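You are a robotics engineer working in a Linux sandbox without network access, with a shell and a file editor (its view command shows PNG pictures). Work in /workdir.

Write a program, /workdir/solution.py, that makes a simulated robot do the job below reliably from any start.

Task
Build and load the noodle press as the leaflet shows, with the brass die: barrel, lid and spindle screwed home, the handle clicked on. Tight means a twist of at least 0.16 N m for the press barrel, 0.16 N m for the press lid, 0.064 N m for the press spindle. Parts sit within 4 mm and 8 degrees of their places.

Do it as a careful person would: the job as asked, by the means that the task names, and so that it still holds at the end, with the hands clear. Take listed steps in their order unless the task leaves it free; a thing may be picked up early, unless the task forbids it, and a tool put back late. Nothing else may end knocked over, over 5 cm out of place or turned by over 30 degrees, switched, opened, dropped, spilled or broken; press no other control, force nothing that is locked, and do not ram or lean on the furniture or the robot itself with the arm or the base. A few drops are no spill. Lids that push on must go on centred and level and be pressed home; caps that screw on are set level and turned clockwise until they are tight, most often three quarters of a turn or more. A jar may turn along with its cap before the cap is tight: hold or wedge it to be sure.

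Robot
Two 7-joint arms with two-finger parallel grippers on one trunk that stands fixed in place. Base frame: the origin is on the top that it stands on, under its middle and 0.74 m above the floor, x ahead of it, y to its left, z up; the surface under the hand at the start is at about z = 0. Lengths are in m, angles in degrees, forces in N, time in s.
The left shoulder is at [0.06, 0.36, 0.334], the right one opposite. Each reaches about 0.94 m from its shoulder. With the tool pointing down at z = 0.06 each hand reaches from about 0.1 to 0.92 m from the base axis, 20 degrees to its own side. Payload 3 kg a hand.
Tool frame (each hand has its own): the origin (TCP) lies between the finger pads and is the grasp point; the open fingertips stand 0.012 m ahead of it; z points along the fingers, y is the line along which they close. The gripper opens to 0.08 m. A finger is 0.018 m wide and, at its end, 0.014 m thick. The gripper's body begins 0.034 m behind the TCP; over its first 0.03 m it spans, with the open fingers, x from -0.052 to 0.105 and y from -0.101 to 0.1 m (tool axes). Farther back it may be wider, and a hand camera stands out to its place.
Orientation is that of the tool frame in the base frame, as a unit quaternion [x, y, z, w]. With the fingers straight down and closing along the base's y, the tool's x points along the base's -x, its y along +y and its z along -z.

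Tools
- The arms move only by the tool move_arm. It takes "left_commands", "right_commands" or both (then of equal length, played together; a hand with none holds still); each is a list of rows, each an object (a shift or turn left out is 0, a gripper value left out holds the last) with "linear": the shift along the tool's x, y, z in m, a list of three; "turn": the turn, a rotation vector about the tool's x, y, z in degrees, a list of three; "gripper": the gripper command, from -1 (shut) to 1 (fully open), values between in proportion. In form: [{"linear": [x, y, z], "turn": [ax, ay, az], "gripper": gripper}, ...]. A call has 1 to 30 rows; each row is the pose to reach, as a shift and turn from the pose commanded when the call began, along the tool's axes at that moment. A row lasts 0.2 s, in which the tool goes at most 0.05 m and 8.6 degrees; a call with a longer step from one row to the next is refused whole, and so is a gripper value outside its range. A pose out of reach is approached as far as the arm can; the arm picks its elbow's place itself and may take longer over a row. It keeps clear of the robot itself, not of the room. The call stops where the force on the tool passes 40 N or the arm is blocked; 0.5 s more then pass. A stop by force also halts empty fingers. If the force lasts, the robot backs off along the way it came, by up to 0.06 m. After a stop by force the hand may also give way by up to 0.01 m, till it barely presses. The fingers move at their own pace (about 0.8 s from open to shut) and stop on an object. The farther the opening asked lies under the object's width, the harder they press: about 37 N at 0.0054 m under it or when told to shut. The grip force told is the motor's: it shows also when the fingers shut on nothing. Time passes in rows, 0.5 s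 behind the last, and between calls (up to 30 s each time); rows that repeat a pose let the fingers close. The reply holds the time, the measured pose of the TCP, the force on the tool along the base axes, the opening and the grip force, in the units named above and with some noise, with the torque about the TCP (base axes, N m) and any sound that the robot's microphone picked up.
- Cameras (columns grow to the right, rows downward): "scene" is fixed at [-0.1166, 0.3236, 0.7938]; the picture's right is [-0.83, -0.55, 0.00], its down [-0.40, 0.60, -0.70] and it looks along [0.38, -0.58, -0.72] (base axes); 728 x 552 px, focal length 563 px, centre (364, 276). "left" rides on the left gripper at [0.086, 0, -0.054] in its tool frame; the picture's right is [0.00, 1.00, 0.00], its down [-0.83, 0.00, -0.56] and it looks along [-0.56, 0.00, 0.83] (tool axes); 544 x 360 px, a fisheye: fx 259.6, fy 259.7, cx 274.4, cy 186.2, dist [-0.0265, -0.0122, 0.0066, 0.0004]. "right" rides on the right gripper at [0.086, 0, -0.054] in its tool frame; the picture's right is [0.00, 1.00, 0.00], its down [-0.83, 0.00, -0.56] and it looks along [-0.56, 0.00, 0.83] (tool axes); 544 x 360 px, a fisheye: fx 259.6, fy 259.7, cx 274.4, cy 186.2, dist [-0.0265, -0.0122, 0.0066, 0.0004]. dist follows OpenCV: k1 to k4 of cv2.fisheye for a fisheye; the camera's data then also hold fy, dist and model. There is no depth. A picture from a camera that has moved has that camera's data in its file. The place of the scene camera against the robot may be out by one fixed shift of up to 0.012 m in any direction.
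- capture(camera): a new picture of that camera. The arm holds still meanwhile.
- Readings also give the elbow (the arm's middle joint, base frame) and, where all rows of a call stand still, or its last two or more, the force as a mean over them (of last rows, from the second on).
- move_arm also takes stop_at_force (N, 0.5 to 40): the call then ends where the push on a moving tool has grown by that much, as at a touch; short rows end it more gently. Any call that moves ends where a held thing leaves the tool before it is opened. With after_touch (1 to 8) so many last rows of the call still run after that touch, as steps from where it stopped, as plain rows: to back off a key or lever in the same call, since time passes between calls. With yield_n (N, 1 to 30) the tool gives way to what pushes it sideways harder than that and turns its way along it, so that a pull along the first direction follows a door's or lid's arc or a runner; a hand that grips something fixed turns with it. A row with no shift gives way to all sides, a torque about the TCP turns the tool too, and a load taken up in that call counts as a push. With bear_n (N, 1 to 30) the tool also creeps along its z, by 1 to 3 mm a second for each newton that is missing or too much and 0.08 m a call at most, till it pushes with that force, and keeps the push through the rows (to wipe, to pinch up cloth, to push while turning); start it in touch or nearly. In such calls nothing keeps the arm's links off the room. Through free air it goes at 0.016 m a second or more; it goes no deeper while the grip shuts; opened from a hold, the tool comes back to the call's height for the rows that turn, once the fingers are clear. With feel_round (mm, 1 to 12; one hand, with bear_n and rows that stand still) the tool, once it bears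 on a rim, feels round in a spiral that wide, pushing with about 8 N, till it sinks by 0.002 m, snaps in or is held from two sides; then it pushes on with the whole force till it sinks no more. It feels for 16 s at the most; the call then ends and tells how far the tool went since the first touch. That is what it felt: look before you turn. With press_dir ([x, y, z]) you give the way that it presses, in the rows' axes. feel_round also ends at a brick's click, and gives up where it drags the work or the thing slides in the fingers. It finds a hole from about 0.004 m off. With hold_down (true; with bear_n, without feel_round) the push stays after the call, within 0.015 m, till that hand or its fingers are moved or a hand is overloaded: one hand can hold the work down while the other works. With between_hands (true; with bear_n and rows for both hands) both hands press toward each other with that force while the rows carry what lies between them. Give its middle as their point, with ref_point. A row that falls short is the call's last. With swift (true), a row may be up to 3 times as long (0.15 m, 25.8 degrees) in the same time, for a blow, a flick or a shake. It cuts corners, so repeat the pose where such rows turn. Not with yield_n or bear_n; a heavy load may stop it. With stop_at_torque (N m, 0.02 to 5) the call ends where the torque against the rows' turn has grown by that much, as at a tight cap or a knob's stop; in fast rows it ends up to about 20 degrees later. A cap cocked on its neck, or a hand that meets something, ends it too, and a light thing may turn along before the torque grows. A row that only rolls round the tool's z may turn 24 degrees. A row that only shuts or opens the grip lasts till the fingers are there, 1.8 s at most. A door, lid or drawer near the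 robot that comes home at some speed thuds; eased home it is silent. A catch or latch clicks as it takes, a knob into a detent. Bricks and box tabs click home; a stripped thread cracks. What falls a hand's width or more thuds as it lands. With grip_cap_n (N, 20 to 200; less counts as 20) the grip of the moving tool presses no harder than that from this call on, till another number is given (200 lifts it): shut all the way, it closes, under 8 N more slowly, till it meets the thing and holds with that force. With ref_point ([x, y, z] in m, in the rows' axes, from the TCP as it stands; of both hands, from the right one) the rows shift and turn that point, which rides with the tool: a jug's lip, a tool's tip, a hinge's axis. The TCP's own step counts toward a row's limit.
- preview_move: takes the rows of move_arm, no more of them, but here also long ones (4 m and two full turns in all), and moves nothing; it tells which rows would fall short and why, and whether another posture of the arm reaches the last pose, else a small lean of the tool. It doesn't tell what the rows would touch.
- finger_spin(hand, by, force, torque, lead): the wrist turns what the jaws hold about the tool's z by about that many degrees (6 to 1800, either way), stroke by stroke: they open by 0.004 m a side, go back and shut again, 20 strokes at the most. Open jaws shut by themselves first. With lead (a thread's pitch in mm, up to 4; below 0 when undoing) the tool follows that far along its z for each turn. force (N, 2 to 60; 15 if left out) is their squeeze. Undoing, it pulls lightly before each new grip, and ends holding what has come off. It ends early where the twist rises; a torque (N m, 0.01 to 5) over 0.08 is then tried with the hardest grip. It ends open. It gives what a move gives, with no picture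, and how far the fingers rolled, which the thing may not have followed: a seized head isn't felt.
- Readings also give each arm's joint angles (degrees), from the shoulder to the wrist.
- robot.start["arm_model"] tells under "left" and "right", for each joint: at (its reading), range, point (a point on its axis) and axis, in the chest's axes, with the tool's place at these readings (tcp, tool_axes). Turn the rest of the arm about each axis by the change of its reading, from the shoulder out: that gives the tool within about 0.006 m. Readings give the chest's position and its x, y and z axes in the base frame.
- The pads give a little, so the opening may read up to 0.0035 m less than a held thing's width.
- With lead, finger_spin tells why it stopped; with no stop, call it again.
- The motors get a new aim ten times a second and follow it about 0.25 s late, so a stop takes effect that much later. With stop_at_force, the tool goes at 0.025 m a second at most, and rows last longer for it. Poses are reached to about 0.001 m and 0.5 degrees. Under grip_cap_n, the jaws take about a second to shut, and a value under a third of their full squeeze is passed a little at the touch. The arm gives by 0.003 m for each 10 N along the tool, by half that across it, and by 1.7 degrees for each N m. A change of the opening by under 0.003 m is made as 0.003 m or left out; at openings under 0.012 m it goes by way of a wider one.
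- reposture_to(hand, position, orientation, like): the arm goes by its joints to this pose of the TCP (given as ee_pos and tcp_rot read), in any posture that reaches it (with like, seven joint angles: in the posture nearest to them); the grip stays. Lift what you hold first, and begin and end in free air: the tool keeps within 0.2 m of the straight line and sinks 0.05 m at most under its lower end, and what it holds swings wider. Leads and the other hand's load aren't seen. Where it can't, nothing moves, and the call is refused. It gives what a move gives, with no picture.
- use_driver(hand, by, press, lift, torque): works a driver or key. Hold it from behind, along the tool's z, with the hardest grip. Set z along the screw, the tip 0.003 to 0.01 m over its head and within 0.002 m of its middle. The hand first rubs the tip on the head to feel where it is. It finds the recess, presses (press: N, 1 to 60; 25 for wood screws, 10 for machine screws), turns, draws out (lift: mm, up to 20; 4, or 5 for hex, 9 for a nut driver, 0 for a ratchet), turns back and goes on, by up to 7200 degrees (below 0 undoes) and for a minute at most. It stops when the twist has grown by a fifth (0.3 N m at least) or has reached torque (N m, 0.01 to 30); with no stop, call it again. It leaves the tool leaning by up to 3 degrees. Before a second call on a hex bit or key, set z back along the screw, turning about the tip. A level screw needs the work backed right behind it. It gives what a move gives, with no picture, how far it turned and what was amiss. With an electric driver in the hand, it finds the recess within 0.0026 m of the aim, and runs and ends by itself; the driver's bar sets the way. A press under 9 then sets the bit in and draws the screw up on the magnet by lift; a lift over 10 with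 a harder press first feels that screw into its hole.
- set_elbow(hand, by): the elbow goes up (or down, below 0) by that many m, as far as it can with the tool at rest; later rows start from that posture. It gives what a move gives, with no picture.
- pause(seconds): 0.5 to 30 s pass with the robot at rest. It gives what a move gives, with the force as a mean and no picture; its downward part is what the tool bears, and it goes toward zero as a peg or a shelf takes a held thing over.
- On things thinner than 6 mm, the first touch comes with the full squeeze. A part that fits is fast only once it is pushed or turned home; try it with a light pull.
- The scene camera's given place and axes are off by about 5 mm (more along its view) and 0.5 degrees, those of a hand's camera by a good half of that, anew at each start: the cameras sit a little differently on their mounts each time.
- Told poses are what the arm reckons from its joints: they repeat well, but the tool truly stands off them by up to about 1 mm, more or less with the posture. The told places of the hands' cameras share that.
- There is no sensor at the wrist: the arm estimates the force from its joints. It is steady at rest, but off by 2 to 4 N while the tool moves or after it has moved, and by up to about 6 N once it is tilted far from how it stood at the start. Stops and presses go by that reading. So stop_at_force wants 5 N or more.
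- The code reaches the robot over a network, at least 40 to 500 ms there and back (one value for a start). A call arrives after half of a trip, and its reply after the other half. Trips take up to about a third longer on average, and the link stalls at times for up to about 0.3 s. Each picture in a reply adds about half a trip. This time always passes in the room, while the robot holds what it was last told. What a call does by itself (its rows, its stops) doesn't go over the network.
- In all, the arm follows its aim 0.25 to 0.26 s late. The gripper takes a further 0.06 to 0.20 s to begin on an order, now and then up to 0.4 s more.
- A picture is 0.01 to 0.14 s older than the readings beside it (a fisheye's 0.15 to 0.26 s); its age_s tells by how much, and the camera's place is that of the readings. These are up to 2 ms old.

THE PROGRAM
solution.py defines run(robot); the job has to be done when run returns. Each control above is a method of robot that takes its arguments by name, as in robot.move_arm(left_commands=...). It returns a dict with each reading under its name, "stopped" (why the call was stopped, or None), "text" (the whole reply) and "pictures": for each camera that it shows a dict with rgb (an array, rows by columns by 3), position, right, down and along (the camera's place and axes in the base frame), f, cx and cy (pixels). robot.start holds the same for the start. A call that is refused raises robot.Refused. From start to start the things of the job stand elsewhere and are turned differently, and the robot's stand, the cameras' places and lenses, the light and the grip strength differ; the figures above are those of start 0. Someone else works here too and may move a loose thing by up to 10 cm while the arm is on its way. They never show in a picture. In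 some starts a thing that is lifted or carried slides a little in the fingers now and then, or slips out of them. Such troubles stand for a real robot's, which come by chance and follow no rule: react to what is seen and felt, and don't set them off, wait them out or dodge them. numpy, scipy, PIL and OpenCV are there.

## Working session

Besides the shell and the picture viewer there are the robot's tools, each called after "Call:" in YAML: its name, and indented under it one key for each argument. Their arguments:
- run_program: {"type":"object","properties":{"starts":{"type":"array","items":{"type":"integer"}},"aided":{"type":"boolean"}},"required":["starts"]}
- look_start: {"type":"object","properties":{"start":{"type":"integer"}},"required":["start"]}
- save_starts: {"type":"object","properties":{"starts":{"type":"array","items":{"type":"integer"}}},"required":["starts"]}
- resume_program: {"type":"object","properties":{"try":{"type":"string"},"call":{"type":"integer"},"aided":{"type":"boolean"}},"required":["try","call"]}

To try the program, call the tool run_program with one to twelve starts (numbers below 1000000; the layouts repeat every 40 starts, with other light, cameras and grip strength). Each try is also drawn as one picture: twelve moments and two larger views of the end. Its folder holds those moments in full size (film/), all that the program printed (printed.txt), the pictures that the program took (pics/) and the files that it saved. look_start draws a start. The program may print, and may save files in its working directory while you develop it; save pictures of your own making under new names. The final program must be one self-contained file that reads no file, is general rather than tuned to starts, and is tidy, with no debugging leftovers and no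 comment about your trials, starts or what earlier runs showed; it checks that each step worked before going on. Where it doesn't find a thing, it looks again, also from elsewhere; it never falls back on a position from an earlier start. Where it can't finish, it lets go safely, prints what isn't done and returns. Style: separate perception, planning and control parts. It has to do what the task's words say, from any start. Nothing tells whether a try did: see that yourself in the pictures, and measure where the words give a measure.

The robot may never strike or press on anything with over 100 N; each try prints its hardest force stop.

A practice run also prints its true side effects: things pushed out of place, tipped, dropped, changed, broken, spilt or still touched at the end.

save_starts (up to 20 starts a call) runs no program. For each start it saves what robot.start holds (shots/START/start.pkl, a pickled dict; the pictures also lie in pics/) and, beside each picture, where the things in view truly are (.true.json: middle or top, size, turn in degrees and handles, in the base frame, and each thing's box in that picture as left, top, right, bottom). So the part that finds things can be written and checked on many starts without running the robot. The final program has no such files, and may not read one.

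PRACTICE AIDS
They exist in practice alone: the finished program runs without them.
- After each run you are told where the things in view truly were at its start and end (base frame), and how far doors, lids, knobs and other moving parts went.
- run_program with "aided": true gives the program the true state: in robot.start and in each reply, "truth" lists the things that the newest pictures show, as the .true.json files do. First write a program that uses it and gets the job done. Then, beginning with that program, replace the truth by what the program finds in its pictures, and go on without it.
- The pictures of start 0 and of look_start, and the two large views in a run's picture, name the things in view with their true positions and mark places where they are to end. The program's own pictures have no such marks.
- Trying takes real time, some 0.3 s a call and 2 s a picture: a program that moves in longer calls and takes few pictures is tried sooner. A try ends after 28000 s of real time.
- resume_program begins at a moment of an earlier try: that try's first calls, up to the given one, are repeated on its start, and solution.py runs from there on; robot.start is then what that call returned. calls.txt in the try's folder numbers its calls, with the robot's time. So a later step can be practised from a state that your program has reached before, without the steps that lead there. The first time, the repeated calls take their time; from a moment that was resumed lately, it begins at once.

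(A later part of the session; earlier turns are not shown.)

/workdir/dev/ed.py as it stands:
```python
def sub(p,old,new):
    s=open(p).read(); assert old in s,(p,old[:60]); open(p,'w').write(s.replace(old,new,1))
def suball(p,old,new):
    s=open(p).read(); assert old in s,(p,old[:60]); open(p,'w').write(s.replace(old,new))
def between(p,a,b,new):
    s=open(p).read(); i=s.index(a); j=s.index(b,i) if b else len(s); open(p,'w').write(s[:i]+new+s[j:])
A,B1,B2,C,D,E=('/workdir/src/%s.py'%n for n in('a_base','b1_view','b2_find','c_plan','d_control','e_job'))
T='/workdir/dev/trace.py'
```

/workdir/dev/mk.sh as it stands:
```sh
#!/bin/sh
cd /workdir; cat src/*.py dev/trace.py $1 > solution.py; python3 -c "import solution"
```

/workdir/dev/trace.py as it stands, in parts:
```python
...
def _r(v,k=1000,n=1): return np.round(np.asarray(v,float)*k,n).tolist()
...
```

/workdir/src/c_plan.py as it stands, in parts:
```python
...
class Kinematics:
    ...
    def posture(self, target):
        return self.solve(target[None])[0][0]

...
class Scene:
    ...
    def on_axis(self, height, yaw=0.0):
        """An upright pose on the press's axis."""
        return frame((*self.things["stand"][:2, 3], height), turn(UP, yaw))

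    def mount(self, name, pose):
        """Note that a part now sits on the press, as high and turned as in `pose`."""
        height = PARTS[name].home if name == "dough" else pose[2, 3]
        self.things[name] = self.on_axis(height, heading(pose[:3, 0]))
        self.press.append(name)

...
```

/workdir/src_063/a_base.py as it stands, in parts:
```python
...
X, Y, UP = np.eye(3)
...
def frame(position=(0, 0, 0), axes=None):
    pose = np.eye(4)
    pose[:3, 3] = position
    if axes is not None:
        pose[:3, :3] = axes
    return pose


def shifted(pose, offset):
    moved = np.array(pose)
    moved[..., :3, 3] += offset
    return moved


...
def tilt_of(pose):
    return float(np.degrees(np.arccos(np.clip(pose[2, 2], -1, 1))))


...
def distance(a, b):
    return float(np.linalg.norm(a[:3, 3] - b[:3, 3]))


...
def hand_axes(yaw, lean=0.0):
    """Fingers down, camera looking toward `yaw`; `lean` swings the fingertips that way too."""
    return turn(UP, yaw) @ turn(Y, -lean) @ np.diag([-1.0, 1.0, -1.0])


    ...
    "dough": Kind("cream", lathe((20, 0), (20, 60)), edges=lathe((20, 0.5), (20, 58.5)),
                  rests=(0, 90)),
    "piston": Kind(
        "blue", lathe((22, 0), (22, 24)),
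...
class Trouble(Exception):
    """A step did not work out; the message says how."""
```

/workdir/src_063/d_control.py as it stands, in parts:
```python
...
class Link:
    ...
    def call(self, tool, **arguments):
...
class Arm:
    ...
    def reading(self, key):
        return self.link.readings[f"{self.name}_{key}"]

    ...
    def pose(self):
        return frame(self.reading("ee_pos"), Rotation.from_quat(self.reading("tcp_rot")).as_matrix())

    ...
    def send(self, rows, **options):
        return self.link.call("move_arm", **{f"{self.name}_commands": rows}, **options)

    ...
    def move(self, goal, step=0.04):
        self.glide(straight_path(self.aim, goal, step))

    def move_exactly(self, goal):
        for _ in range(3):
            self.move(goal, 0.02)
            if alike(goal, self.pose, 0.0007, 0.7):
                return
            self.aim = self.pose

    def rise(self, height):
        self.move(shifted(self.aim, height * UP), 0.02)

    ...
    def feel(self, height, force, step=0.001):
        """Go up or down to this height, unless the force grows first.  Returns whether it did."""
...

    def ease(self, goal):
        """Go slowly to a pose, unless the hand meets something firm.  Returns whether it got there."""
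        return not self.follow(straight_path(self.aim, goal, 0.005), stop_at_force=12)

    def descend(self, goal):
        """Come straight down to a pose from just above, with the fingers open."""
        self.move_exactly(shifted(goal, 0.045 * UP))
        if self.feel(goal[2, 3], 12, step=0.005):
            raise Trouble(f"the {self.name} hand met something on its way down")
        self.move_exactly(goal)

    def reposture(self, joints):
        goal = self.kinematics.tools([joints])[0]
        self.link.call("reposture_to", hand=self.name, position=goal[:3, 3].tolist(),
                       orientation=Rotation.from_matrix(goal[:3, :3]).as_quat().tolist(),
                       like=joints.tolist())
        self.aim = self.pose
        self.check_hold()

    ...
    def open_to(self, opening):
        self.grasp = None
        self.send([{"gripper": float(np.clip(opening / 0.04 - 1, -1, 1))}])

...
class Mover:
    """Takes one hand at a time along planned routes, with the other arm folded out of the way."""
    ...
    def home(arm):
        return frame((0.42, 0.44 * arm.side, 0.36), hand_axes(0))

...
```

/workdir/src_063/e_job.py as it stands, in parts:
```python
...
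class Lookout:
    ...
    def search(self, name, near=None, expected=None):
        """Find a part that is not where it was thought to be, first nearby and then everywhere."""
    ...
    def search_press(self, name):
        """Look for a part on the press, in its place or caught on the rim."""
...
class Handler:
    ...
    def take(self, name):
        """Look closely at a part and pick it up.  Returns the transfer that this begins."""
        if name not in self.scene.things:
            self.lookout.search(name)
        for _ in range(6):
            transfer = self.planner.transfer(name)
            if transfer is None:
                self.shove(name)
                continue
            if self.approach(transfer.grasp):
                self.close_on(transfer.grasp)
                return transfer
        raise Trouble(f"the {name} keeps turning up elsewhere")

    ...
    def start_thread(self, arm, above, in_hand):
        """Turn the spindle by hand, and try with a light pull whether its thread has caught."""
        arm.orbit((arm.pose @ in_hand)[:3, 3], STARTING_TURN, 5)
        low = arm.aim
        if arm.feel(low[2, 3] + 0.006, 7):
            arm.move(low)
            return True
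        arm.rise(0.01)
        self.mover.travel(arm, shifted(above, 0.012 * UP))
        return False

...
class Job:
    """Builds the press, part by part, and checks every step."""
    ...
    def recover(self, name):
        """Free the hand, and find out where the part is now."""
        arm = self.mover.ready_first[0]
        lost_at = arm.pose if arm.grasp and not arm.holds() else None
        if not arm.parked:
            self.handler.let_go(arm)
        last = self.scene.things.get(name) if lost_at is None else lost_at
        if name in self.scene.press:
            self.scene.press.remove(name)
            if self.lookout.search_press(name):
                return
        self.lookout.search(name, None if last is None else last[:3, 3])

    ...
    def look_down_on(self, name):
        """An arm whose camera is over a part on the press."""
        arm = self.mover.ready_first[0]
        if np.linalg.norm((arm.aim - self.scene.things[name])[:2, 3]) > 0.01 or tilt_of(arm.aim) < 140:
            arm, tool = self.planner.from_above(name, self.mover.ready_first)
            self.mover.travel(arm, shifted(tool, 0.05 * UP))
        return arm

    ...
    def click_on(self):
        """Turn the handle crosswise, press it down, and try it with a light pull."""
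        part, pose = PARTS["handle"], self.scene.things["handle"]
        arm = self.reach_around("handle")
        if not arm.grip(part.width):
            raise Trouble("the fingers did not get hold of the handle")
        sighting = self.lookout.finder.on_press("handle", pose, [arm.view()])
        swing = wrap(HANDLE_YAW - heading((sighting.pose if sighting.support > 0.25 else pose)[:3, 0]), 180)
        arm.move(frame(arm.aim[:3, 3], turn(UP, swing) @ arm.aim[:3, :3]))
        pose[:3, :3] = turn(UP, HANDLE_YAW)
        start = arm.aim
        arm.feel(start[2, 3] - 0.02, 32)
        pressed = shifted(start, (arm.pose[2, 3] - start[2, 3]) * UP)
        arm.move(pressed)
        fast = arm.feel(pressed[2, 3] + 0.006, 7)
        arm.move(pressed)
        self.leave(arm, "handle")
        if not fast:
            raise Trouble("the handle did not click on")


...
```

```bash
cd /workdir && cat > dev/x_soft3.py <<'EOF'
def run(robot):
    J=_J['job']=Job(robot); L,R=J.arms
    def dough(r): 
        t=[t for t in r.get('truth') or [] if 'roll' in t['name']]; return t[0] if t else None
    t=dough(robot.start)
    if t is None: print('unseen'); return
    for a in J.arms: a.open_to(.058); a.rise(max(.36-a.aim[2,3],0))
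    arm=L; R.reposture(R.kinematics.posture(Mover.home(R))); R.reposture(R.PARKED)
    log=open('soft.txt','w')
    def say(*a): print(*a,file=log,flush=True)
    def go(o): return arm.send([{"gripper": float(np.clip(o / 0.04 - 1, -1, 1))}])
    def look():
        t=dough(robot.capture(camera=arm.name)); return t
    def st():
        fs=[]
        for k in range(3): J.link.call('pause',seconds=0.5); fs.append(arm.reading('finger_force'))
        return '%.1f/%.1f'%(arm.gap*1000,np.mean(fs))
    def rel(t1,t0): return '%s tilt %s'%(_r(np.array(t1['centre'])-t0['centre'],1000,0),t1['tilt'])
    c=np.array(t['centre']); tool=frame((c[0],c[1],0.0615),hand_axes(-90))
    arm.reposture(arm.kinematics.posture(shifted(tool,.25*UP)))
    for mode,o in (('plain',.040),('plain',.0395),('wedge',.0385),('wedge',.0375),('wedge',.0365),('wedge',.0375)):
        c=np.array(t['centre']); tool=frame((c[0],c[1],0.0615),hand_axes(-90))
        go(.058); arm.move(shifted(tool,.05*UP))
        if mode=='plain':
            arm.descend(tool); go(.046); go(o)
        else:
            go(o); arm.move_exactly(shifted(tool,.018*UP)); arm.move(tool,.002)
        line='%s %.1f: %s F %s'%(mode,o*1000,st(),_r(arm.reading('force'),1)); t1=look(); line+=' '+rel(t1,t)
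        arm.move(shifted(tool,.008*UP),.004); t2=look(); line+=' | lifted 8: '+rel(t2,t1)+' '+st()
        if t2['centre'][2]-t1['centre'][2]>.005:
            arm.move(shifted(tool,.02*UP)); arm.move(shifted(tool,(.1,0,.02))); arm.move(shifted(tool,.02*UP)); t2=look(); line+=' | 20: '+rel(t2,t1)+' '+st()
        arm.move(shifted(tool,.001*UP),.005); go(.058); arm.rise(.05); t=look(); say(line)
EOF
dev/mk.sh dev/x_soft3.py
```

```text
(no output)
```

Call:
run_program:
  starts: [84,93,7]
  aided: true

```text
start 84: the program ran to its end; ended at 170 s after 137 calls; force stops 0; side effects: none; picture: runs/067_start84/film.png
truly, at the start (base frame, m): brass vermicelli die middle [0.483, 0.097, 0.007], turned 103.0 degrees; rice dough roll middle [0.374, 0.306, 0.034], turned 68.0 degrees; press piston middle [0.301, -0.27, 0.012], turned -105.0 degrees; press barrel middle [0.432, -0.093, 0.027], turned 10.0 degrees; press lid middle [0.186, -0.018, 0.019], turned 55.0 degrees; press spindle middle [0.282, -0.142, 0.056], turned -105.0 degrees; press handle middle [0.385, -0.406, 0.012], turned -62.0 degrees; leaflet middle [0.646, -0.098, 0.133], turned -92.0 degrees; dough saucer middle [0.374, 0.306, 0.007], turned 68.0 degrees; steel ribbon die middle [0.26, 0.23, 0.007], turned -90.0 degrees
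truly, at the end (base frame, m): brass vermicelli die middle [0.483, 0.097, 0.007], turned 103.0 degrees; rice dough roll middle [0.379, 0.308, 0.034], turned 72.0 degrees; press barrel middle [0.432, -0.093, 0.027], turned 10.0 degrees; press lid middle [0.186, -0.018, 0.019], turned 55.0 degrees; press spindle middle [0.282, -0.142, 0.056], turned -105.0 degrees; press handle middle [0.385, -0.406, 0.012], turned -62.0 degrees; dough saucer middle [0.374, 0.306, 0.007], turned 68.0 degrees; steel ribbon die middle [0.26, 0.23, 0.007], turned -90.0 degrees; inner cap middle [0.39, 0.485, 0.007], turned -90.0 degrees; gas knob middle [0.475, 0.48, 0.014], turned -135.0 degrees

start 93: the program ran to its end; ended at 196 s after 124 calls; force stops 0; side effects: none; picture: runs/067_start93/film.png
truly, at the start (base frame, m): brass vermicelli die middle [0.286, 0.091, 0.007], turned 99.0 degrees; rice dough roll middle [0.394, 0.238, 0.034], turned 93.0 degrees; press piston middle [0.442, 0.075, 0.012], turned 166.0 degrees; press barrel middle [0.411, -0.113, 0.027], turned 33.0 degrees; press lid middle [0.224, -0.275, 0.019], turned -35.0 degrees; press spindle middle [0.442, -0.246, 0.056], turned -66.0 degrees; press handle middle [0.249, -0.407, 0.012], turned 57.0 degrees; leaflet middle [0.656, -0.12, 0.133], turned -95.0 degrees; spindle block middle [0.442, -0.246, 0.015], turned 114.0 degrees
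truly, at the end (base frame, m): brass vermicelli die middle [0.286, 0.091, 0.007], turned 99.0 degrees; rice dough roll middle [0.394, 0.237, 0.034], turned 99.0 degrees; press piston middle [0.442, 0.075, 0.012], turned 166.0 degrees; press barrel middle [0.411, -0.113, 0.027], turned 33.0 degrees; press lid middle [0.224, -0.275, 0.019], turned -35.0 degrees; press spindle middle [0.442, -0.246, 0.056], turned -66.0 degrees; press handle middle [0.249, -0.407, 0.012], turned 57.0 degrees; dough saucer middle [0.394, 0.238, 0.007], turned 93.0 degrees; steel ribbon die middle [0.26, 0.18, 0.007], turned -90.0 degrees; inner cap middle [0.39, 0.435, 0.007], turned -90.0 degrees; gas knob middle [0.475, 0.43, 0.014], turned -135.0 degrees; gas knob middle [0.475, 0.505, 0.014], turned -55.0 degrees; ring cap middle [0.275, 0.55, 0.005], turned -90.0 degrees; wok ring middle [0.45, 0.65, 0.019], turned -65.0 degrees; leaflet middle [0.656, -0.12, 0.133], turned -95.0 degrees

start 7: the program ran to its end; ended at 185 s after 128 calls; force stops 0; side effects: none; picture: runs/067_start7/film.png
truly, at the start (base frame, m): brass vermicelli die middle [0.386, 0.185, 0.007], turned 150.0 degrees; rice dough roll middle [0.432, 0.32, 0.034], turned 101.0 degrees; press piston middle [0.46, -0.081, 0.012], turned 78.0 degrees; press barrel middle [0.421, 0.085, 0.027], turned -123.0 degrees; press lid middle [0.182, 0.016, 0.019], turned -143.0 degrees; press spindle middle [0.364, -0.039, 0.056], turned -94.0 degrees; press handle middle [0.246, -0.138, 0.012], turned -47.0 degrees; leaflet middle [0.653, 0.163, 0.133], turned -88.0 degrees; spindle block middle [0.364, -0.039, 0.015], turned 86.0 degrees; dough saucer middle [0.432, 0.32, 0.007],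 turned 101.0 degrees; steel ribbon die middle [0.26, 0.38, 0.007], turned -90.0 degrees
truly, at the end (base frame, m): brass vermicelli die middle [0.386, 0.185, 0.007], turned 150.0 degrees; rice dough roll middle [0.43, 0.317, 0.034], turned 99.0 degrees; press piston middle [0.46, -0.081, 0.012], turned 78.0 degrees; press barrel middle [0.421, 0.085, 0.027], turned -123.0 degrees; press lid middle [0.182, 0.016, 0.019], turned -143.0 degrees; press spindle middle [0.364, -0.039, 0.056], turned -94.0 degrees; press handle middle [0.246, -0.138, 0.012], turned -47.0 degrees; dough saucer middle [0.432, 0.319, 0.007], turned 101.0 degrees; steel ribbon die middle [0.26, 0.38, 0.007], turned -90.0 degrees; leaflet middle [0.661, 0.162, 0.133], turned -89.0 degrees; spindle block middle [0.364, -0.039, 0.015], turned 86.0 degrees
```

```bash
cd /workdir && for s in 84 93 7; do echo "-- $s"; cat runs/067_start$s/soft.txt; done
```

```text
-- 84
plain 40.0: 39.9/0.0 F [-0.7, -0.2, -0.7] [0.0, 0.0, 0.0] tilt 0 | lifted 8: [0.0, 0.0, 0.0] tilt 0 39.9/0.3
plain 39.5: 39.9/0.1 F [1.1, -0.8, 0.5] [0.0, 0.0, 0.0] tilt 0 | lifted 8: [0.0, 0.0, 0.0] tilt 0 39.9/0.1
wedge 38.5: 38.0/0.3 F [-0.3, -0.6, 7.1] [0.0, -1.0, -5.0] tilt 1 | lifted 8: [1.0, 1.0, 5.0] tilt 0 38.0/0.8 | 20: [1.0, 2.0, 5.0] tilt 0 38.0/0.2
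wedge 37.5: 37.6/0.9 F [-0.2, -0.8, 7.1] [2.0, 0.0, -4.0] tilt 1 | lifted 8: [-1.0, 0.0, 4.0] tilt 0 37.6/0.6
wedge 36.5: 36.6/0.1 F [-0.3, -1.4, 7.1] [0.0, 0.0, -6.0] tilt 1 | lifted 8: [1.0, 0.0, 5.0] tilt 2 37.0/1.4 | 20: [1.0, 0.0, 6.0] tilt 0 36.6/0.0
wedge 37.5: 38.0/0.1 F [0.4, -0.7, 6.2] [2.0, 0.0, -4.0] tilt 1 | lifted 8: [-1.0, 1.0, 4.0] tilt 1 37.3/0.2
-- 93
plain 40.0: 40.3/0.2 F [0.8, 0.7, -1.1] [0.0, 0.0, 0.0] tilt 0 | lifted 8: [0.0, 0.0, 0.0] tilt 0 40.3/0.4
plain 39.5: 39.3/0.7 F [0.3, -0.3, -0.8] [0.0, 0.0, 0.0] tilt 0 | lifted 8: [0.0, 1.0, 0.0] tilt 0 39.3/0.5
wedge 38.5: 38.3/1.1 F [0.3, -1.2, 0.1] [0.0, 0.0, 0.0] tilt 0 | lifted 8: [0.0, -2.0, 2.0] tilt 6 38.3/0.5
wedge 37.5: 37.3/0.2 F [-0.2, -1.8, 7.9] [1.0, 0.0, -6.0] tilt 1 | lifted 8: [0.0, 0.0, 3.0] tilt 1 37.6/0.4
wedge 36.5: 37.0/0.2 F [-1.0, -0.3, 8.3] [0.0, 0.0, -5.0] tilt 0 | lifted 8: [0.0, 0.0, 2.0] tilt 0 37.0/0.7
wedge 37.5: 37.3/0.4 F [0.1, -0.2, 6.3] [1.0, -1.0, -5.0] tilt 1 | lifted 8: [0.0, 0.0, 2.0] tilt 1 37.3/0.6
-- 7
plain 40.0: 40.1/0.1 F [-1.8, 0.2, 1.1] [0.0, 0.0, 0.0] tilt 0 | lifted 8: [0.0, 0.0, 0.0] tilt 0 40.1/0.0
plain 39.5: 40.1/0.1 F [-0.3, -0.5, 0.9] [0.0, 0.0, 0.0] tilt 0 | lifted 8: [0.0, 0.0, 0.0] tilt 0 40.1/0.0
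wedge 38.5: 37.9/0.3 F [-2.1, 0.8, 8.2] [1.0, -1.0, -5.0] tilt 1 | lifted 8: [-1.0, 0.0, 5.0] tilt 1 38.2/0.9 | 20: [-3.0, -2.0, 5.0] tilt 0 37.9/0.1
wedge 37.5: 37.4/0.4 F [-0.7, 0.3, 7.8] [1.0, 0.0, -5.0] tilt 0 | lifted 8: [0.0, 0.0, 3.0] tilt 1 37.4/0.6
wedge 36.5: 37.0/0.4 F [-2.3, 0.0, 8.9] [0.0, 0.0, -5.0] tilt 1 | lifted 8: [-1.0, 0.0, 3.0] tilt 0 37.0/0.9
wedge 37.5: 37.4/0.3 F [-1.4, 1.2, 8.3] [0.0, 0.0, -5.0] tilt 0 | lifted 8: [0.0, 0.0, 3.0] tilt 0 37.4/0.7
```

```bash
cd /workdir && cat > dev/x_soft4.py <<'EOF'
def run(robot):
    J=_J['job']=Job(robot); L,R=J.arms
    def dough(r): 
        t=[t for t in r.get('truth') or [] if 'roll' in t['name']]; return t[0] if t else None
    t=dough(robot.start)
    if t is None: print('unseen'); return
    for a in J.arms: a.open_to(.058); a.rise(max(.36-a.aim[2,3],0))
    arm=L; R.reposture(R.kinematics.posture(Mover.home(R))); R.reposture(R.PARKED)
    log=open('soft.txt','w')
    def say(*a): print(*a,file=log,flush=True,end=' ')
    def go(*os): return arm.send([{"gripper": float(np.clip(o / 0.04 - 1, -1, 1))} for o in os])
    def st(r): return '%.1f/%.1f%s'%(arm.gap*1000,arm.reading('finger_force'),'L'*bool(r['stopped']))
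    c=np.array(t['centre']); tool=frame((c[0],c[1],0.0615),hand_axes(-30))
    arm.reposture(arm.kinematics.posture(shifted(tool,.25*UP)))
    arm.move(shifted(tool,.06*UP)); arm.descend(tool)
    for k in range(12):
        go(.058); arm.move(frame(tool[:3,3],hand_axes(-30-12*k)))
        t0=arm.link.readings['time_s']; r=go(.0375,.0359); dt=r['time_s']-t0; a=st(r); r=J.link.call('pause',seconds=0.5)
        say(a+'>'+st(r))
    say('dt %.1f\n'%dt); go(.058); arm.rise(.06); robot.capture(camera='left')
EOF
dev/mk.sh dev/x_soft4.py
```

```text
(no output)
```

Call:
run_program:
  starts: [84,93,7,58]
  aided: true

```text
start 84: the program ran to its end; ended at 86 s after 63 calls; force stops 0; side effects: none; picture: runs/068_start84/film.png
truly, at the start (base frame, m): brass vermicelli die middle [0.483, 0.097, 0.007], turned 103.0 degrees; rice dough roll middle [0.374, 0.306, 0.034], turned 68.0 degrees; press piston middle [0.301, -0.27, 0.012], turned -105.0 degrees; press barrel middle [0.432, -0.093, 0.027], turned 10.0 degrees; press lid middle [0.186, -0.018, 0.019], turned 55.0 degrees; press spindle middle [0.282, -0.142, 0.056], turned -105.0 degrees; press handle middle [0.385, -0.406, 0.012], turned -62.0 degrees; leaflet middle [0.646, -0.098, 0.133], turned -92.0 degrees; dough saucer middle [0.374, 0.306, 0.007], turned 68.0 degrees; steel ribbon die middle [0.26, 0.23, 0.007], turned -90.0 degrees
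truly, at the end (base frame, m): brass vermicelli die middle [0.483, 0.097, 0.007], turned 103.0 degrees; rice dough roll middle [0.373, 0.306, 0.034], turned 67.0 degrees; press piston middle [0.301, -0.27, 0.012], turned -105.0 degrees; press barrel middle [0.432, -0.093, 0.027], turned 10.0 degrees; press lid middle [0.186, -0.018, 0.019], turned 55.0 degrees; press spindle middle [0.282, -0.142, 0.056], turned -105.0 degrees; press handle middle [0.385, -0.406, 0.012], turned -62.0 degrees; dough saucer middle [0.374, 0.306, 0.007], turned 68.0 degrees; steel ribbon die middle [0.26, 0.23, 0.007], turned -90.0 degrees; inner cap middle [0.39, 0.485, 0.007], turned -90.0 degrees; gas knob middle [0.475, 0.48, 0.014], turned -135.0 degrees; brass inner crown middle [0.39, 0.565, 0.01], turned -90.0 degrees; gas knob middle [0.475, 0.555, 0.014], turned -55.0 degrees; ring cap middle [0.275, 0.6, 0.005], turned -90.0 degrees

start 93: the program ran to its end; ended at 106 s after 62 calls; force stops 0; side effects: np dough broken; picture: runs/068_start93/film.png
truly, at the start (base frame, m): brass vermicelli die middle [0.286, 0.091, 0.007], turned 99.0 degrees; rice dough roll middle [0.394, 0.238, 0.034], turned 93.0 degrees; press piston middle [0.442, 0.075, 0.012], turned 166.0 degrees; press barrel middle [0.411, -0.113, 0.027], turned 33.0 degrees; press lid middle [0.224, -0.275, 0.019], turned -35.0 degrees; press spindle middle [0.442, -0.246, 0.056], turned -66.0 degrees; press handle middle [0.249, -0.407, 0.012], turned 57.0 degrees; leaflet middle [0.656, -0.12, 0.133], turned -95.0 degrees; spindle block middle [0.442, -0.246, 0.015], turned 114.0 degrees
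truly, at the end (base frame, m): brass vermicelli die middle [0.286, 0.091, 0.007], turned 99.0 degrees; rice dough roll middle [0.394, 0.236, 0.034], turned 82.0 degrees; press piston middle [0.442, 0.075, 0.012], turned 166.0 degrees; press barrel middle [0.411, -0.113, 0.027], turned 33.0 degrees; press lid middle [0.224, -0.275, 0.019], turned -35.0 degrees; press spindle middle [0.442, -0.246, 0.056], turned -66.0 degrees; press handle middle [0.249, -0.407, 0.012], turned 57.0 degrees; dough saucer middle [0.394, 0.238, 0.007], turned 93.0 degrees; steel ribbon die middle [0.26, 0.18, 0.007], turned -90.0 degrees; inner cap middle [0.39, 0.435, 0.007], turned -90.0 degrees; gas knob middle [0.475, 0.43, 0.014], turned -135.0 degrees; brass inner crown middle [0.39, 0.515, 0.01], turned -90.0 degrees; gas knob middle [0.475, 0.505, 0.014], turned -55.0 degrees; ring cap middle [0.275, 0.55, 0.005], turned -90.0 degrees; wok ring middle [0.45, 0.65, 0.019], turned -65.0 degrees; leaflet middle [0.656, -0.12, 0.133], turned -95.0 degrees

start 7: the program ran to its end; ended at 98 s after 63 calls; force stops 0; side effects: none; picture: runs/068_start7/film.png
truly, at the start (base frame, m): brass vermicelli die middle [0.386, 0.185, 0.007], turned 150.0 degrees; rice dough roll middle [0.432, 0.32, 0.034], turned 101.0 degrees; press piston middle [0.46, -0.081, 0.012], turned 78.0 degrees; press barrel middle [0.421, 0.085, 0.027], turned -123.0 degrees; press lid middle [0.182, 0.016, 0.019], turned -143.0 degrees; press spindle middle [0.364, -0.039, 0.056], turned -94.0 degrees; press handle middle [0.246, -0.138, 0.012], turned -47.0 degrees; leaflet middle [0.653, 0.163, 0.133], turned -88.0 degrees; spindle block middle [0.364, -0.039, 0.015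], turned 86.0 degrees; dough saucer middle [0.432, 0.32, 0.007], turned 101.0 degrees; steel ribbon die middle [0.26, 0.38, 0.007], turned -90.0 degrees
truly, at the end (base frame, m): brass vermicelli die middle [0.386, 0.185, 0.007], turned 150.0 degrees; rice dough roll middle [0.433, 0.319, 0.034], turned 100.0 degrees; press piston middle [0.46, -0.081, 0.012], turned 78.0 degrees; press barrel middle [0.421, 0.085, 0.027], turned -123.0 degrees; press lid middle [0.182, 0.016, 0.019], turned -143.0 degrees; press spindle middle [0.364, -0.039, 0.056], turned -94.0 degrees; press handle middle [0.246, -0.138, 0.012], turned -47.0 degrees; dough saucer middle [0.433, 0.32, 0.007], turned 101.0 degrees; steel ribbon die middle [0.26, 0.38, 0.007], turned -90.0 degrees; leaflet middle [0.653, 0.163, 0.133], turned -88.0 degrees; inner cap middle [0.39, 0.635, 0.007], turned -90.0 degrees; spindle block middle [0.364, -0.039, 0.015], turned 86.0 degrees

start 58: the program ran to its end; ended at 94 s after 65 calls; force stops 0; side effects: np dough broken; picture: runs/068_start58/film.png
truly, at the start (base frame, m): brass vermicelli die middle [0.515, 0.201, 0.007], turned -82.0 degrees; rice dough roll middle [0.458, 0.374, 0.034], turned 59.0 degrees; press piston middle [0.342, -0.123, 0.012], turned 35.0 degrees; press barrel middle [0.29, 0.255, 0.027], turned 15.0 degrees; press lid middle [0.445, 0.123, 0.019], turned 89.0 degrees; press spindle middle [0.314, 0.016, 0.056], turned -51.0 degrees; press handle middle [0.302, -0.227, 0.012], turned 176.0 degrees; dough saucer middle [0.458, 0.374, 0.007], turned 59.0 degrees; leaflet middle [0.662, 0.064, 0.133], turned -92.0 degrees; gas knob middle [0.475, 0.63, 0.014], turned -135.0 degrees
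truly, at the end (base frame, m): brass vermicelli die middle [0.515, 0.201, 0.007], turned -82.0 degrees; rice dough roll middle [0.462, 0.374, 0.034], turned 54.0 degrees; press piston middle [0.342, -0.123, 0.012], turned 35.0 degrees; press barrel middle [0.29, 0.255, 0.027], turned 15.0 degrees; press lid middle [0.445, 0.123, 0.019], turned 89.0 degrees; press spindle middle [0.314, 0.016, 0.056], turned -51.0 degrees; press handle middle [0.302, -0.227, 0.012], turned 176.0 degrees; dough saucer middle [0.458, 0.374, 0.007], turned 59.0 degrees; steel ribbon die middle [0.26, 0.38, 0.007], turned -90.0 degrees; gas knob middle [0.475, 0.63, 0.014], turned -135.0 degrees; inner cap middle [0.39, 0.635, 0.007], turned -90.0 degrees; gas knob middle [0.475, 0.705, 0.014], turned -55.0 degrees; brass inner crown middle [0.39, 0.715, 0.01], turned -90.0 degrees; leaflet middle [0.662, 0.064, 0.133], turned -92.0 degrees; spindle block middle [0.314, 0.016, 0.015], turned 129.0 degrees; ring cap middle [0.275, 0.75, 0.005], turned -90.0 degrees
```

```bash
cd /workdir && for s in 84 93 7 58; do echo "-- $s"; cat runs/068_start$s/soft.txt; done
```

```text
-- 84
36.3/1.7>36.3/0.9 36.0/1.6>36.0/1.9 36.0/2.3>36.0/2.0 35.6/2.4L>35.3/2.0 35.6/2.2L>35.6/1.6 35.6/2.3L>35.6/2.0 34.7/2.6>34.7/2.7 34.0/5.3>35.6/6.9 36.0/2.3>36.0/1.9 36.0/2.5>35.6/2.1 35.6/2.3L>35.6/3.2 35.6/2.3L>35.6/2.1 dt 1.4
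 -- 93
35.6/2.6L>35.6/2.1 34.0/4.1L>31.0/18.5 37.3/0.1>37.3/0.1 37.3/0.1>37.3/0.0 35.0/1.4L>35.0/1.6 35.0/2.2>35.0/2.3 36.0/1.4>36.0/1.0 35.6/1.5L>35.6/1.8 35.3/2.7L>35.3/2.5 35.6/1.7L>35.6/2.2 36.3/1.7>36.3/1.8 35.6/2.0L>35.6/1.9 dt 1.9
 -- 7
36.2/2.3>36.2/1.8 36.0/2.2>35.8/2.0 35.5/2.2L>35.5/1.5 36.2/1.4>36.2/1.9 35.8/2.0L>35.8/2.7 36.0/1.7>36.0/2.0 35.8/2.3L>35.8/1.7 36.2/1.8>36.0/2.0 36.0/2.1>36.0/1.9 35.5/1.8L>35.5/2.2 36.2/2.3>36.2/2.3 36.0/1.9>36.0/2.1 dt 1.4
 -- 58
36.1/1.6>36.1/1.3 35.9/1.2L>35.9/1.7 35.2/2.1L>35.2/2.7 35.7/2.6L>35.7/2.6 33.4/3.8L>36.3/0.6 37.3/0.3>37.3/0.3 37.3/0.1>37.3/0.0 35.2/2.3>35.2/2.1 35.9/1.5L>35.9/1.6 36.1/1.5>36.1/1.3 35.2/2.4L>35.2/2.1 35.7/2.8L>35.7/2.7 dt 1.6
 
```

```bash
cd /workdir && python3 - <<'EOF'
s=open('dev/x_soft4.py').read()
i=s.index("    for k in range(12):")
s=s[:i]+'''    c=.039; n=0
    for k in range(60):
        go(.047); r=go(c,c-.0006); a=st(r); g=arm.gap; r=J.link.call('pause',seconds=1.0); b=st(r)
        say('%.2f:'%(c*1000)+a+'>'+b)
        if min(g,arm.gap)>c-.0008 and max(g,arm.gap)<c+.0006: c-=.00025
        else: n+=1
        if n>=25 or c<.0364: break
    say('\\n'); go(.058); arm.rise(.06)
'''
open('dev/x_soft5.py','w').write(s)
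EOF
dev/mk.sh dev/x_soft5.py; cat > dev/soft_sum.py <<'EOF'
import sys,glob,re,collections
tot=collections.Counter()
for f in sorted(glob.glob('runs/%s_*/soft.txt'%sys.argv[1])):
    out=''; cs=[]
    for m in re.finditer(r'([\d.]+):([\d.]+)/([\d.]+)(L?)>([\d.]+)/([\d.]+)(L?)',open(f).read()):
        c,g,f0,g1,f1=[float(m[i]) for i in(1,2,3,5,6)]; cs.append(c)
        k='n' if min(g,g1)>c-.8 and max(g,g1)<c+.6 else 'E' if min(g,g1)<c-2.9 or max(f0,f1)>4 else 'h' if g1<c-.8 else 'r'
        tot[k]+=1; out+=k if k!='E' else '['+m[0]+']'
    print(f.split('/')[1],out,cs[-1])
print(tot)
EOF
```

```text
(no output)
```

Call:
run_program:
  starts: [93,7,58,84,1,2]
  aided: true

```text
start 93: the program ran to its end; ended at 168 s after 97 calls; force stops 0; side effects: np dough broken; picture: runs/069_start93/film.png
truly, at the start (base frame, m): brass vermicelli die middle [0.286, 0.091, 0.007], turned 99.0 degrees; rice dough roll middle [0.394, 0.238, 0.034], turned 93.0 degrees; press piston middle [0.442, 0.075, 0.012], turned 166.0 degrees; press barrel middle [0.411, -0.113, 0.027], turned 33.0 degrees; press lid middle [0.224, -0.275, 0.019], turned -35.0 degrees; press spindle middle [0.442, -0.246, 0.056], turned -66.0 degrees; press handle middle [0.249, -0.407, 0.012], turned 57.0 degrees; leaflet middle [0.656, -0.12, 0.133], turned -95.0 degrees; spindle block middle [0.442, -0.246, 0.015], turned 114.0 degrees
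truly, at the end (base frame, m): brass vermicelli die middle [0.286, 0.091, 0.007], turned 99.0 degrees; rice dough roll middle [0.39, 0.239, 0.034], turned 75.0 degrees; press piston middle [0.442, 0.075, 0.012], turned 166.0 degrees; press barrel middle [0.411, -0.113, 0.027], turned 33.0 degrees; press lid middle [0.224, -0.275, 0.019], turned -35.0 degrees; press spindle middle [0.442, -0.246, 0.056], turned -66.0 degrees; press handle middle [0.249, -0.407, 0.012], turned 57.0 degrees; dough saucer middle [0.394, 0.238, 0.007], turned 93.0 degrees; steel ribbon die middle [0.26, 0.18, 0.007], turned -90.0 degrees; inner cap middle [0.39, 0.435, 0.007], turned -90.0 degrees; gas knob middle [0.475, 0.43, 0.014], turned -135.0 degrees; brass inner crown middle [0.39, 0.515, 0.01], turned -90.0 degrees; gas knob middle [0.475, 0.505, 0.014], turned -55.0 degrees; ring cap middle [0.275, 0.55, 0.005], turned -90.0 degrees; wok ring middle [0.45, 0.65, 0.019], turned -65.0 degrees; leaflet middle [0.656, -0.12, 0.133], turned -95.0 degrees

start 7: the program ran to its end; ended at 172 s after 107 calls; force stops 0; side effects: none; picture: runs/069_start7/film.png
truly, at the start (base frame, m): brass vermicelli die middle [0.386, 0.185, 0.007], turned 150.0 degrees; rice dough roll middle [0.432, 0.32, 0.034], turned 101.0 degrees; press piston middle [0.46, -0.081, 0.012], turned 78.0 degrees; press barrel middle [0.421, 0.085, 0.027], turned -123.0 degrees; press lid middle [0.182, 0.016, 0.019], turned -143.0 degrees; press spindle middle [0.364, -0.039, 0.056], turned -94.0 degrees; press handle middle [0.246, -0.138, 0.012], turned -47.0 degrees; leaflet middle [0.653, 0.163, 0.133], turned -88.0 degrees; spindle block middle [0.364, -0.039, 0.015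], turned 86.0 degrees; dough saucer middle [0.432, 0.32, 0.007], turned 101.0 degrees; steel ribbon die middle [0.26, 0.38, 0.007], turned -90.0 degrees
truly, at the end (base frame, m): brass vermicelli die middle [0.386, 0.185, 0.007], turned 150.0 degrees; rice dough roll middle [0.434, 0.32, 0.034], turned 111.0 degrees; press piston middle [0.46, -0.081, 0.012], turned 78.0 degrees; press barrel middle [0.421, 0.085, 0.027], turned -123.0 degrees; press lid middle [0.182, 0.016, 0.019], turned -143.0 degrees; press spindle middle [0.364, -0.039, 0.056], turned -94.0 degrees; press handle middle [0.246, -0.138, 0.012], turned -47.0 degrees; dough saucer middle [0.432, 0.319, 0.007], turned 101.0 degrees; steel ribbon die middle [0.26, 0.38, 0.007], turned -90.0 degrees; leaflet middle [0.653, 0.163, 0.133], turned -88.0 degrees; gas knob middle [0.475, 0.63, 0.014], turned -135.0 degrees; inner cap middle [0.39, 0.635, 0.007], turned -90.0 degrees; spindle block middle [0.364, -0.039, 0.015], turned 86.0 degrees; gas knob middle [0.475, 0.705, 0.014], turned -55.0 degrees; brass inner crown middle [0.39, 0.715, 0.01], turned -90.0 degrees

start 58: the program ran to its end; ended at 157 s after 99 calls; force stops 0; side effects: np dough broken; picture: runs/069_start58/film.png
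truly, at the start (base frame, m): brass vermicelli die middle [0.515, 0.201, 0.007], turned -82.0 degrees; rice dough roll middle [0.458, 0.374, 0.034], turned 59.0 degrees; press piston middle [0.342, -0.123, 0.012], turned 35.0 degrees; press barrel middle [0.29, 0.255, 0.027], turned 15.0 degrees; press lid middle [0.445, 0.123, 0.019], turned 89.0 degrees; press spindle middle [0.314, 0.016, 0.056], turned -51.0 degrees; press handle middle [0.302, -0.227, 0.012], turned 176.0 degrees; dough saucer middle [0.458, 0.374, 0.007], turned 59.0 degrees; leaflet middle [0.662, 0.064, 0.133], turned -92.0 degrees; gas knob middle [0.475, 0.63, 0.014], turned -135.0 degrees
truly, at the end (base frame, m): brass vermicelli die middle [0.515, 0.201, 0.007], turned -82.0 degrees; rice dough roll middle [0.457, 0.375, 0.034], turned 56.0 degrees; press piston middle [0.342, -0.123, 0.012], turned 35.0 degrees; press barrel middle [0.29, 0.255, 0.027], turned 15.0 degrees; press lid middle [0.445, 0.123, 0.019], turned 89.0 degrees; press spindle middle [0.314, 0.016, 0.056], turned -51.0 degrees; press handle middle [0.302, -0.227, 0.012], turned 176.0 degrees; dough saucer middle [0.458, 0.374, 0.007], turned 59.0 degrees; steel ribbon die middle [0.26, 0.38, 0.007], turned -90.0 degrees; gas knob middle [0.475, 0.63, 0.014], turned -135.0 degrees; inner cap middle [0.39, 0.635, 0.007], turned -90.0 degrees; gas knob middle [0.475, 0.705, 0.014], turned -55.0 degrees; brass inner crown middle [0.39, 0.715, 0.01], turned -90.0 degrees; leaflet middle [0.662, 0.064, 0.133], turned -92.0 degrees; spindle block middle [0.314, 0.016, 0.015], turned 129.0 degrees; ring cap middle [0.275, 0.75, 0.005], turned -90.0 degrees

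start 84: the program ran to its end; ended at 154 s after 110 calls; force stops 0; side effects: np dough broken; picture: runs/069_start84/film.png
truly, at the start (base frame, m): brass vermicelli die middle [0.483, 0.097, 0.007], turned 103.0 degrees; rice dough roll middle [0.374, 0.306, 0.034], turned 68.0 degrees; press piston middle [0.301, -0.27, 0.012], turned -105.0 degrees; press barrel middle [0.432, -0.093, 0.027], turned 10.0 degrees; press lid middle [0.186, -0.018, 0.019], turned 55.0 degrees; press spindle middle [0.282, -0.142, 0.056], turned -105.0 degrees; press handle middle [0.385, -0.406, 0.012], turned -62.0 degrees; leaflet middle [0.646, -0.098, 0.133], turned -92.0 degrees; dough saucer middle [0.374, 0.306, 0.007], turned 68.0 degrees; steel ribbon die middle [0.26, 0.23, 0.007], turned -90.0 degrees
truly, at the end (base frame, m): brass vermicelli die middle [0.483, 0.097, 0.007], turned 103.0 degrees; rice dough roll middle [0.373, 0.307, 0.034], turned 75.0 degrees; press piston middle [0.301, -0.27, 0.012], turned -105.0 degrees; press barrel middle [0.432, -0.093, 0.027], turned 10.0 degrees; press lid middle [0.186, -0.018, 0.019], turned 55.0 degrees; press spindle middle [0.282, -0.142, 0.056], turned -105.0 degrees; press handle middle [0.385, -0.406, 0.012], turned -62.0 degrees; dough saucer middle [0.374, 0.306, 0.007], turned 68.0 degrees; steel ribbon die middle [0.26, 0.23, 0.007], turned -90.0 degrees; inner cap middle [0.39, 0.485, 0.007], turned -90.0 degrees; gas knob middle [0.475, 0.48, 0.014], turned -135.0 degrees; brass inner crown middle [0.39, 0.565, 0.01], turned -90.0 degrees; gas knob middle [0.475, 0.555, 0.014], turned -55.0 degrees; ring cap middle [0.275, 0.6, 0.005], turned -90.0 degrees; wok ring middle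 [0.45, 0.7, 0.019], turned -65.0 degrees

start 1: the program ran to its end; ended at 155 s after 107 calls; force stops 0; side effects: none; picture: runs/069_start1/film.png
truly, at the start (base frame, m): brass vermicelli die middle [0.235, -0.04, 0.007], turned 38.0 degrees; rice dough roll middle [0.373, 0.428, 0.034], turned 103.0 degrees; press piston middle [0.448, -0.112, 0.012], turned -172.0 degrees; press barrel middle [0.345, 0.285, 0.027], turned -50.0 degrees; press lid middle [0.471, 0.045, 0.019], turned 99.0 degrees; press spindle middle [0.347, 0.014, 0.056], turned -95.0 degrees; press handle middle [0.265, -0.148, 0.012], turned 149.0 degrees; leaflet middle [0.641, 0.077, 0.133], turned -92.0 degrees; dough saucer middle [0.373, 0.428, 0.007], turned 103.0 degrees; spindle block middle [0.347, 0.014, 0.015], turned 85.0 degrees
truly, at the end (base frame, m): brass vermicelli die middle [0.235, -0.04, 0.007], turned 38.0 degrees; rice dough roll middle [0.375, 0.427, 0.034], turned 111.0 degrees; press piston middle [0.448, -0.112, 0.012], turned -172.0 degrees; press barrel middle [0.345, 0.285, 0.027], turned -50.0 degrees; press lid middle [0.471, 0.045, 0.019], turned 99.0 degrees; press spindle middle [0.347, 0.014, 0.056], turned -95.0 degrees; press handle middle [0.265, -0.148, 0.012], turned 149.0 degrees; dough saucer middle [0.373, 0.429, 0.007], turned 103.0 degrees; steel ribbon die middle [0.26, 0.38, 0.007], turned -90.0 degrees; inner cap middle [0.39, 0.635, 0.007], turned -90.0 degrees; gas knob middle [0.475, 0.63, 0.014], turned -135.0 degrees; brass inner crown middle [0.39, 0.715, 0.01], turned -90.0 degrees; gas knob middle [0.475, 0.705, 0.014], turned -55.0 degrees; ring cap middle [0.275, 0.75, 0.005], turned -90.0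 degrees; spindle block middle [0.347, 0.014, 0.015], turned 85.0 degrees; leaflet middle [0.641, 0.077, 0.133], turned -92.0 degrees

start 2: the program ran to its end; ended at 139 s after 102 calls; force stops 0; side effects: none; picture: runs/069_start2/film.png
truly, at the start (base frame, m): brass vermicelli die middle [0.143, 0.004, 0.007], turned 14.0 degrees; rice dough roll middle [0.385, 0.087, 0.034], turned 114.0 degrees; press piston middle [0.414, -0.145, 0.012], turned 98.0 degrees; press barrel middle [0.406, -0.041, 0.027], turned -6.0 degrees; press lid middle [0.229, -0.487, 0.019], turned -57.0 degrees; press spindle middle [0.273, -0.292, 0.056], turned -99.0 degrees; press handle middle [0.43, -0.586, 0.012], turned 145.0 degrees; leaflet middle [0.593, -0.138, 0.133], turned -96.0 degrees; dough saucer middle [0.385, 0.087, 0.007], turned 114.0 degrees; spindle block middle [0.273, -0.292, 0.015], turned 81.0 degrees
truly, at the end (base frame, m): brass vermicelli die middle [0.143, 0.004, 0.007], turned 14.0 degrees; rice dough roll middle [0.385, 0.087, 0.034], turned 114.0 degrees; press piston middle [0.414, -0.145, 0.012], turned 98.0 degrees; press barrel middle [0.406, -0.041, 0.027], turned -6.0 degrees; press lid middle [0.229, -0.487, 0.019], turned -57.0 degrees; press spindle middle [0.273, -0.292, 0.056], turned -99.0 degrees; press handle middle [0.43, -0.586, 0.012], turned 145.0 degrees; dough saucer middle [0.385, 0.087, 0.007], turned 114.0 degrees; steel ribbon die middle [0.21, 0.08, 0.007], turned -90.0 degrees; gas knob middle [0.425, 0.33, 0.014], turned -135.0 degrees; inner cap middle [0.34, 0.335, 0.007], turned -90.0 degrees; leaflet middle [0.593, -0.138, 0.133], turned -96.0 degrees; gas knob middle [0.425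, 0.405, 0.014], turned -55.0 degrees; brass inner crown middle [0.34, 0.415, 0.01], turned -90.0 degrees; spindle block middle [0.273, -0.292, 0.015], turned 81.0 degrees
```

```bash
cd /workdir && python3 dev/soft_sum.py 069; head -c 900 runs/069_start93/soft.txt
```

```text
069_start1 rnnrrnrrnhhhrhhhhhhhhr[38.00:35.0/2.5>31.5/14.3]nhnhhhhh 37.5
069_start2 hrhr[39.00:39.8/0.2>33.5/18.1]rnhrnhh[38.50:36.3/1.7>37.8/7.6]r[38.50:35.5/2.9>34.3/22.9]nhhhhh[38.25:34.7/3.5>31.2/12.2]rhnhhh[38.00:34.7/3.3>30.4/11.5] 38.0
069_start58 hhrrnrnnhhnhhhrnhrhnnrnnrnrn 36.5
069_start7 hhr[39.00:36.0/3.8L>38.4/0.6]hhnhhhrrrnrrrrnrrhnnnhhhhhr 37.5
069_start84 rnnnnhhrhrhhnnnnrnrnrhrrrrhrrhrn 36.5
069_start93 hhhhhhhhh[39.00:31.4/10.5L>38.9/0.2]nnnrnnnnrnrnn[36.50:34.3/2.2>36.3/8.2]hh[36.50:34.0/2.3>37.0/7.3]n 36.5
Counter({'h': 72, 'n': 49, 'r': 48, 'E': 10})
39.00:37.0/2.0>37.0/1.8 39.00:37.3/1.3>37.3/1.4 39.00:37.3/0.9>37.3/1.5 39.00:37.3/1.4>37.3/1.1 39.00:37.6/1.9L>37.6/1.6 39.00:37.6/1.7>37.6/1.2 39.00:37.6/1.2>37.3/1.3 39.00:37.3/1.8>37.3/1.7 39.00:37.6/1.8>37.6/1.7 39.00:31.4/10.5L>38.9/0.2 39.00:38.9/0.1>38.9/0.2 38.75:38.9/0.0>38.9/0.1 38.50:38.9/0.0>38.9/0.1 38.25:35.6/1.5>38.9/0.0 38.25:38.3/0.0>38.3/0.0 38.00:38.3/0.1>38.3/0.0 37.75:38.3/0.0>38.3/0.1 37.50:37.3/0.0>37.3/0.7 37.25:34.7/1.9>37.6/0.0 37.25:37.6/0.0>37.6/0.1 37.00:37.6/0.1>37.6/0.0 37.00:36.3/0.8>36.3/0.9 36.75:37.3/0.1>37.3/0.0 36.50:34.3/2.2>36.3/8.2 36.50:34.3/1.5>34.3/1.0 36.50:34.3/1.7>34.3/1.1 36.50:34.0/2.3>37.0/7.3 36.50:36.3/0.5>36.3/0.3 
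 
```

```bash
cd /workdir && cat > /tmp/e.py <<'EOF'
exec(open('/workdir/dev/ed.py').read())
sub(D,'''    def ease(self, goal):''','''    def tug(self):
        """Whether what the fingers hold stays where it is under a light pull."""
        start, height = self.aim, self.pose[2, 3]
        fast = self.feel(start[2, 3] + 0.006, 7) or self.pose[2, 3] < height + 0.002
        self.move(start)
        return fast

    def ease(self, goal):''')
sub(E,'''        low = arm.aim
        if arm.feel(low[2, 3] + 0.006, 7):
            arm.move(low)
            return True
        arm.rise(0.01)
''','''        if arm.tug():
            return True
        arm.rise(0.015)
''')
sub(E,'''        pressed = shifted(start, (arm.pose[2, 3] - start[2, 3]) * UP)
        arm.move(pressed)
        fast = arm.feel(pressed[2, 3] + 0.006, 7)
        arm.move(pressed)
''','''        arm.move(shifted(start, (arm.pose[2, 3] - start[2, 3]) * UP))
        fast = arm.tug()
''')
sub(E,'''        for _ in range(6):
            transfer = self.planner.transfer(name)
''','''        for _ in range(6):
            if name in self.scene.press:
                raise Trouble(f"the {name} has turned up on the press")
            transfer = self.planner.transfer(name)
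''')
sub(E,'''            self.scene.press.remove(name)
            if self.lookout.search_press(name):
                return
''','''            self.scene.press.remove(name)
        if last is not None and self.scene.over_press(last) and self.lookout.search_press(name):
            return
''')
sub(C,'''    def mount(self, name, pose):''','''    def over_press(self, pose):
        return distance(pose, self.on_axis(pose[2, 3])) < 0.02

    def mount(self, name, pose):''')
sub(E,'''        if np.linalg.norm((arm.aim - self.scene.things[name])[:2, 3]) > 0.01 or tilt_of(arm.aim) < 140:''','''        if not self.scene.over_press(arm.aim) or tilt_of(arm.aim) < 140:''')
sub(A,'''                  rests=(0, 90)),
    "piston"''','''                  rests=(0, 90), least=0.15),
    "piston"''')
EOF
python3 /tmp/e.py; dev/mk.sh; cat > dev/st2.py <<'EOF'
import glob,re,sys,numpy as np
rows=[]
for f in sorted(glob.glob('runs/*/trace.txt')):
    run=f.split('/')[1]
    if int(run[:3])<46: continue
    L=open(f).read().split('\n'); first=True
    for i,l in enumerate(L):
        if 'FIT' in l or 'gripped' in l: first=True
        m=re.search(r'hanging \d+ ([\d.]+)/.*deg err \[(.*?)\] tilt (\d+)/(\d+).*before err \[(.*?)\] tilt (\d+)/',l)
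        if m and first:
            first=False
            nxt=[x for x in L[i+1:i+6] if ' feel ' in x]
            ok=len(nxt)>1 and 'feel True' in nxt[1]
            rows.append((run[:3]+':'+run[9:],float(m[1]),np.hypot(*eval(m[2])[:2]),np.hypot(*eval(m[5])[:2]),int(m[3]),int(m[4]),ok))
print(len(rows),'first try ok',sum(r[-1] for r in rows),'mean err after %.2f before %.2f'%(np.mean([r[2] for r in rows]),np.mean([r[3] for r in rows])))
print(' '.join('%.1f/%.1f(%d/%d)%s'%(r[2],r[3],r[4],r[5],'' if r[6] else 'X') for r in rows))
EOF
python3 dev/st2.py
```

```text
46 first try ok 37 mean err after 1.63 before 1.48
0.6/0.4(2/1) 1.2/0.9(4/0)X 2.7/3.3(2/0) 2.9/3.0(2/0) 1.4/2.3(1/1) 1.7/1.7(1/1) 2.6/2.5(2/1) 0.4/0.4(1/1) 2.4/1.3(2/1) 3.4/1.3(5/1)X 0.2/1.1(2/1) 2.8/3.6(1/1) 2.0/0.4(3/1) 0.9/1.0(4/0) 1.8/1.4(3/1)X 1.6/1.8(2/0) 0.3/1.6(3/1) 4.2/2.6(5/14)X 1.1/0.8(4/5) 0.5/0.7(2/1) 1.6/2.9(2/1) 1.3/0.3(3/1) 1.0/0.8(1/0) 2.5/1.1(17/10)X 0.4/0.9(5/7) 1.3/0.5(3/1)X 1.3/0.6(3/1) 2.5/2.1(1/0) 0.7/0.6(1/1) 2.6/2.8(2/1) 1.4/1.3(1/0) 3.1/2.6(1/0) 0.8/0.9(3/2) 1.6/2.1(2/1) 1.6/0.8(4/1)X 1.1/0.8(3/0)X 1.5/0.9(3/0) 0.9/2.3(6/6) 1.4/0.4(2/0) 2.5/2.8(1/0) 0.2/0.5(0/1) 2.5/2.2(2/0) 2.4/2.3(1/0) 1.8/0.7(3/1)X 2.0/2.7(1/1) 0.2/0.1(0/0)
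```

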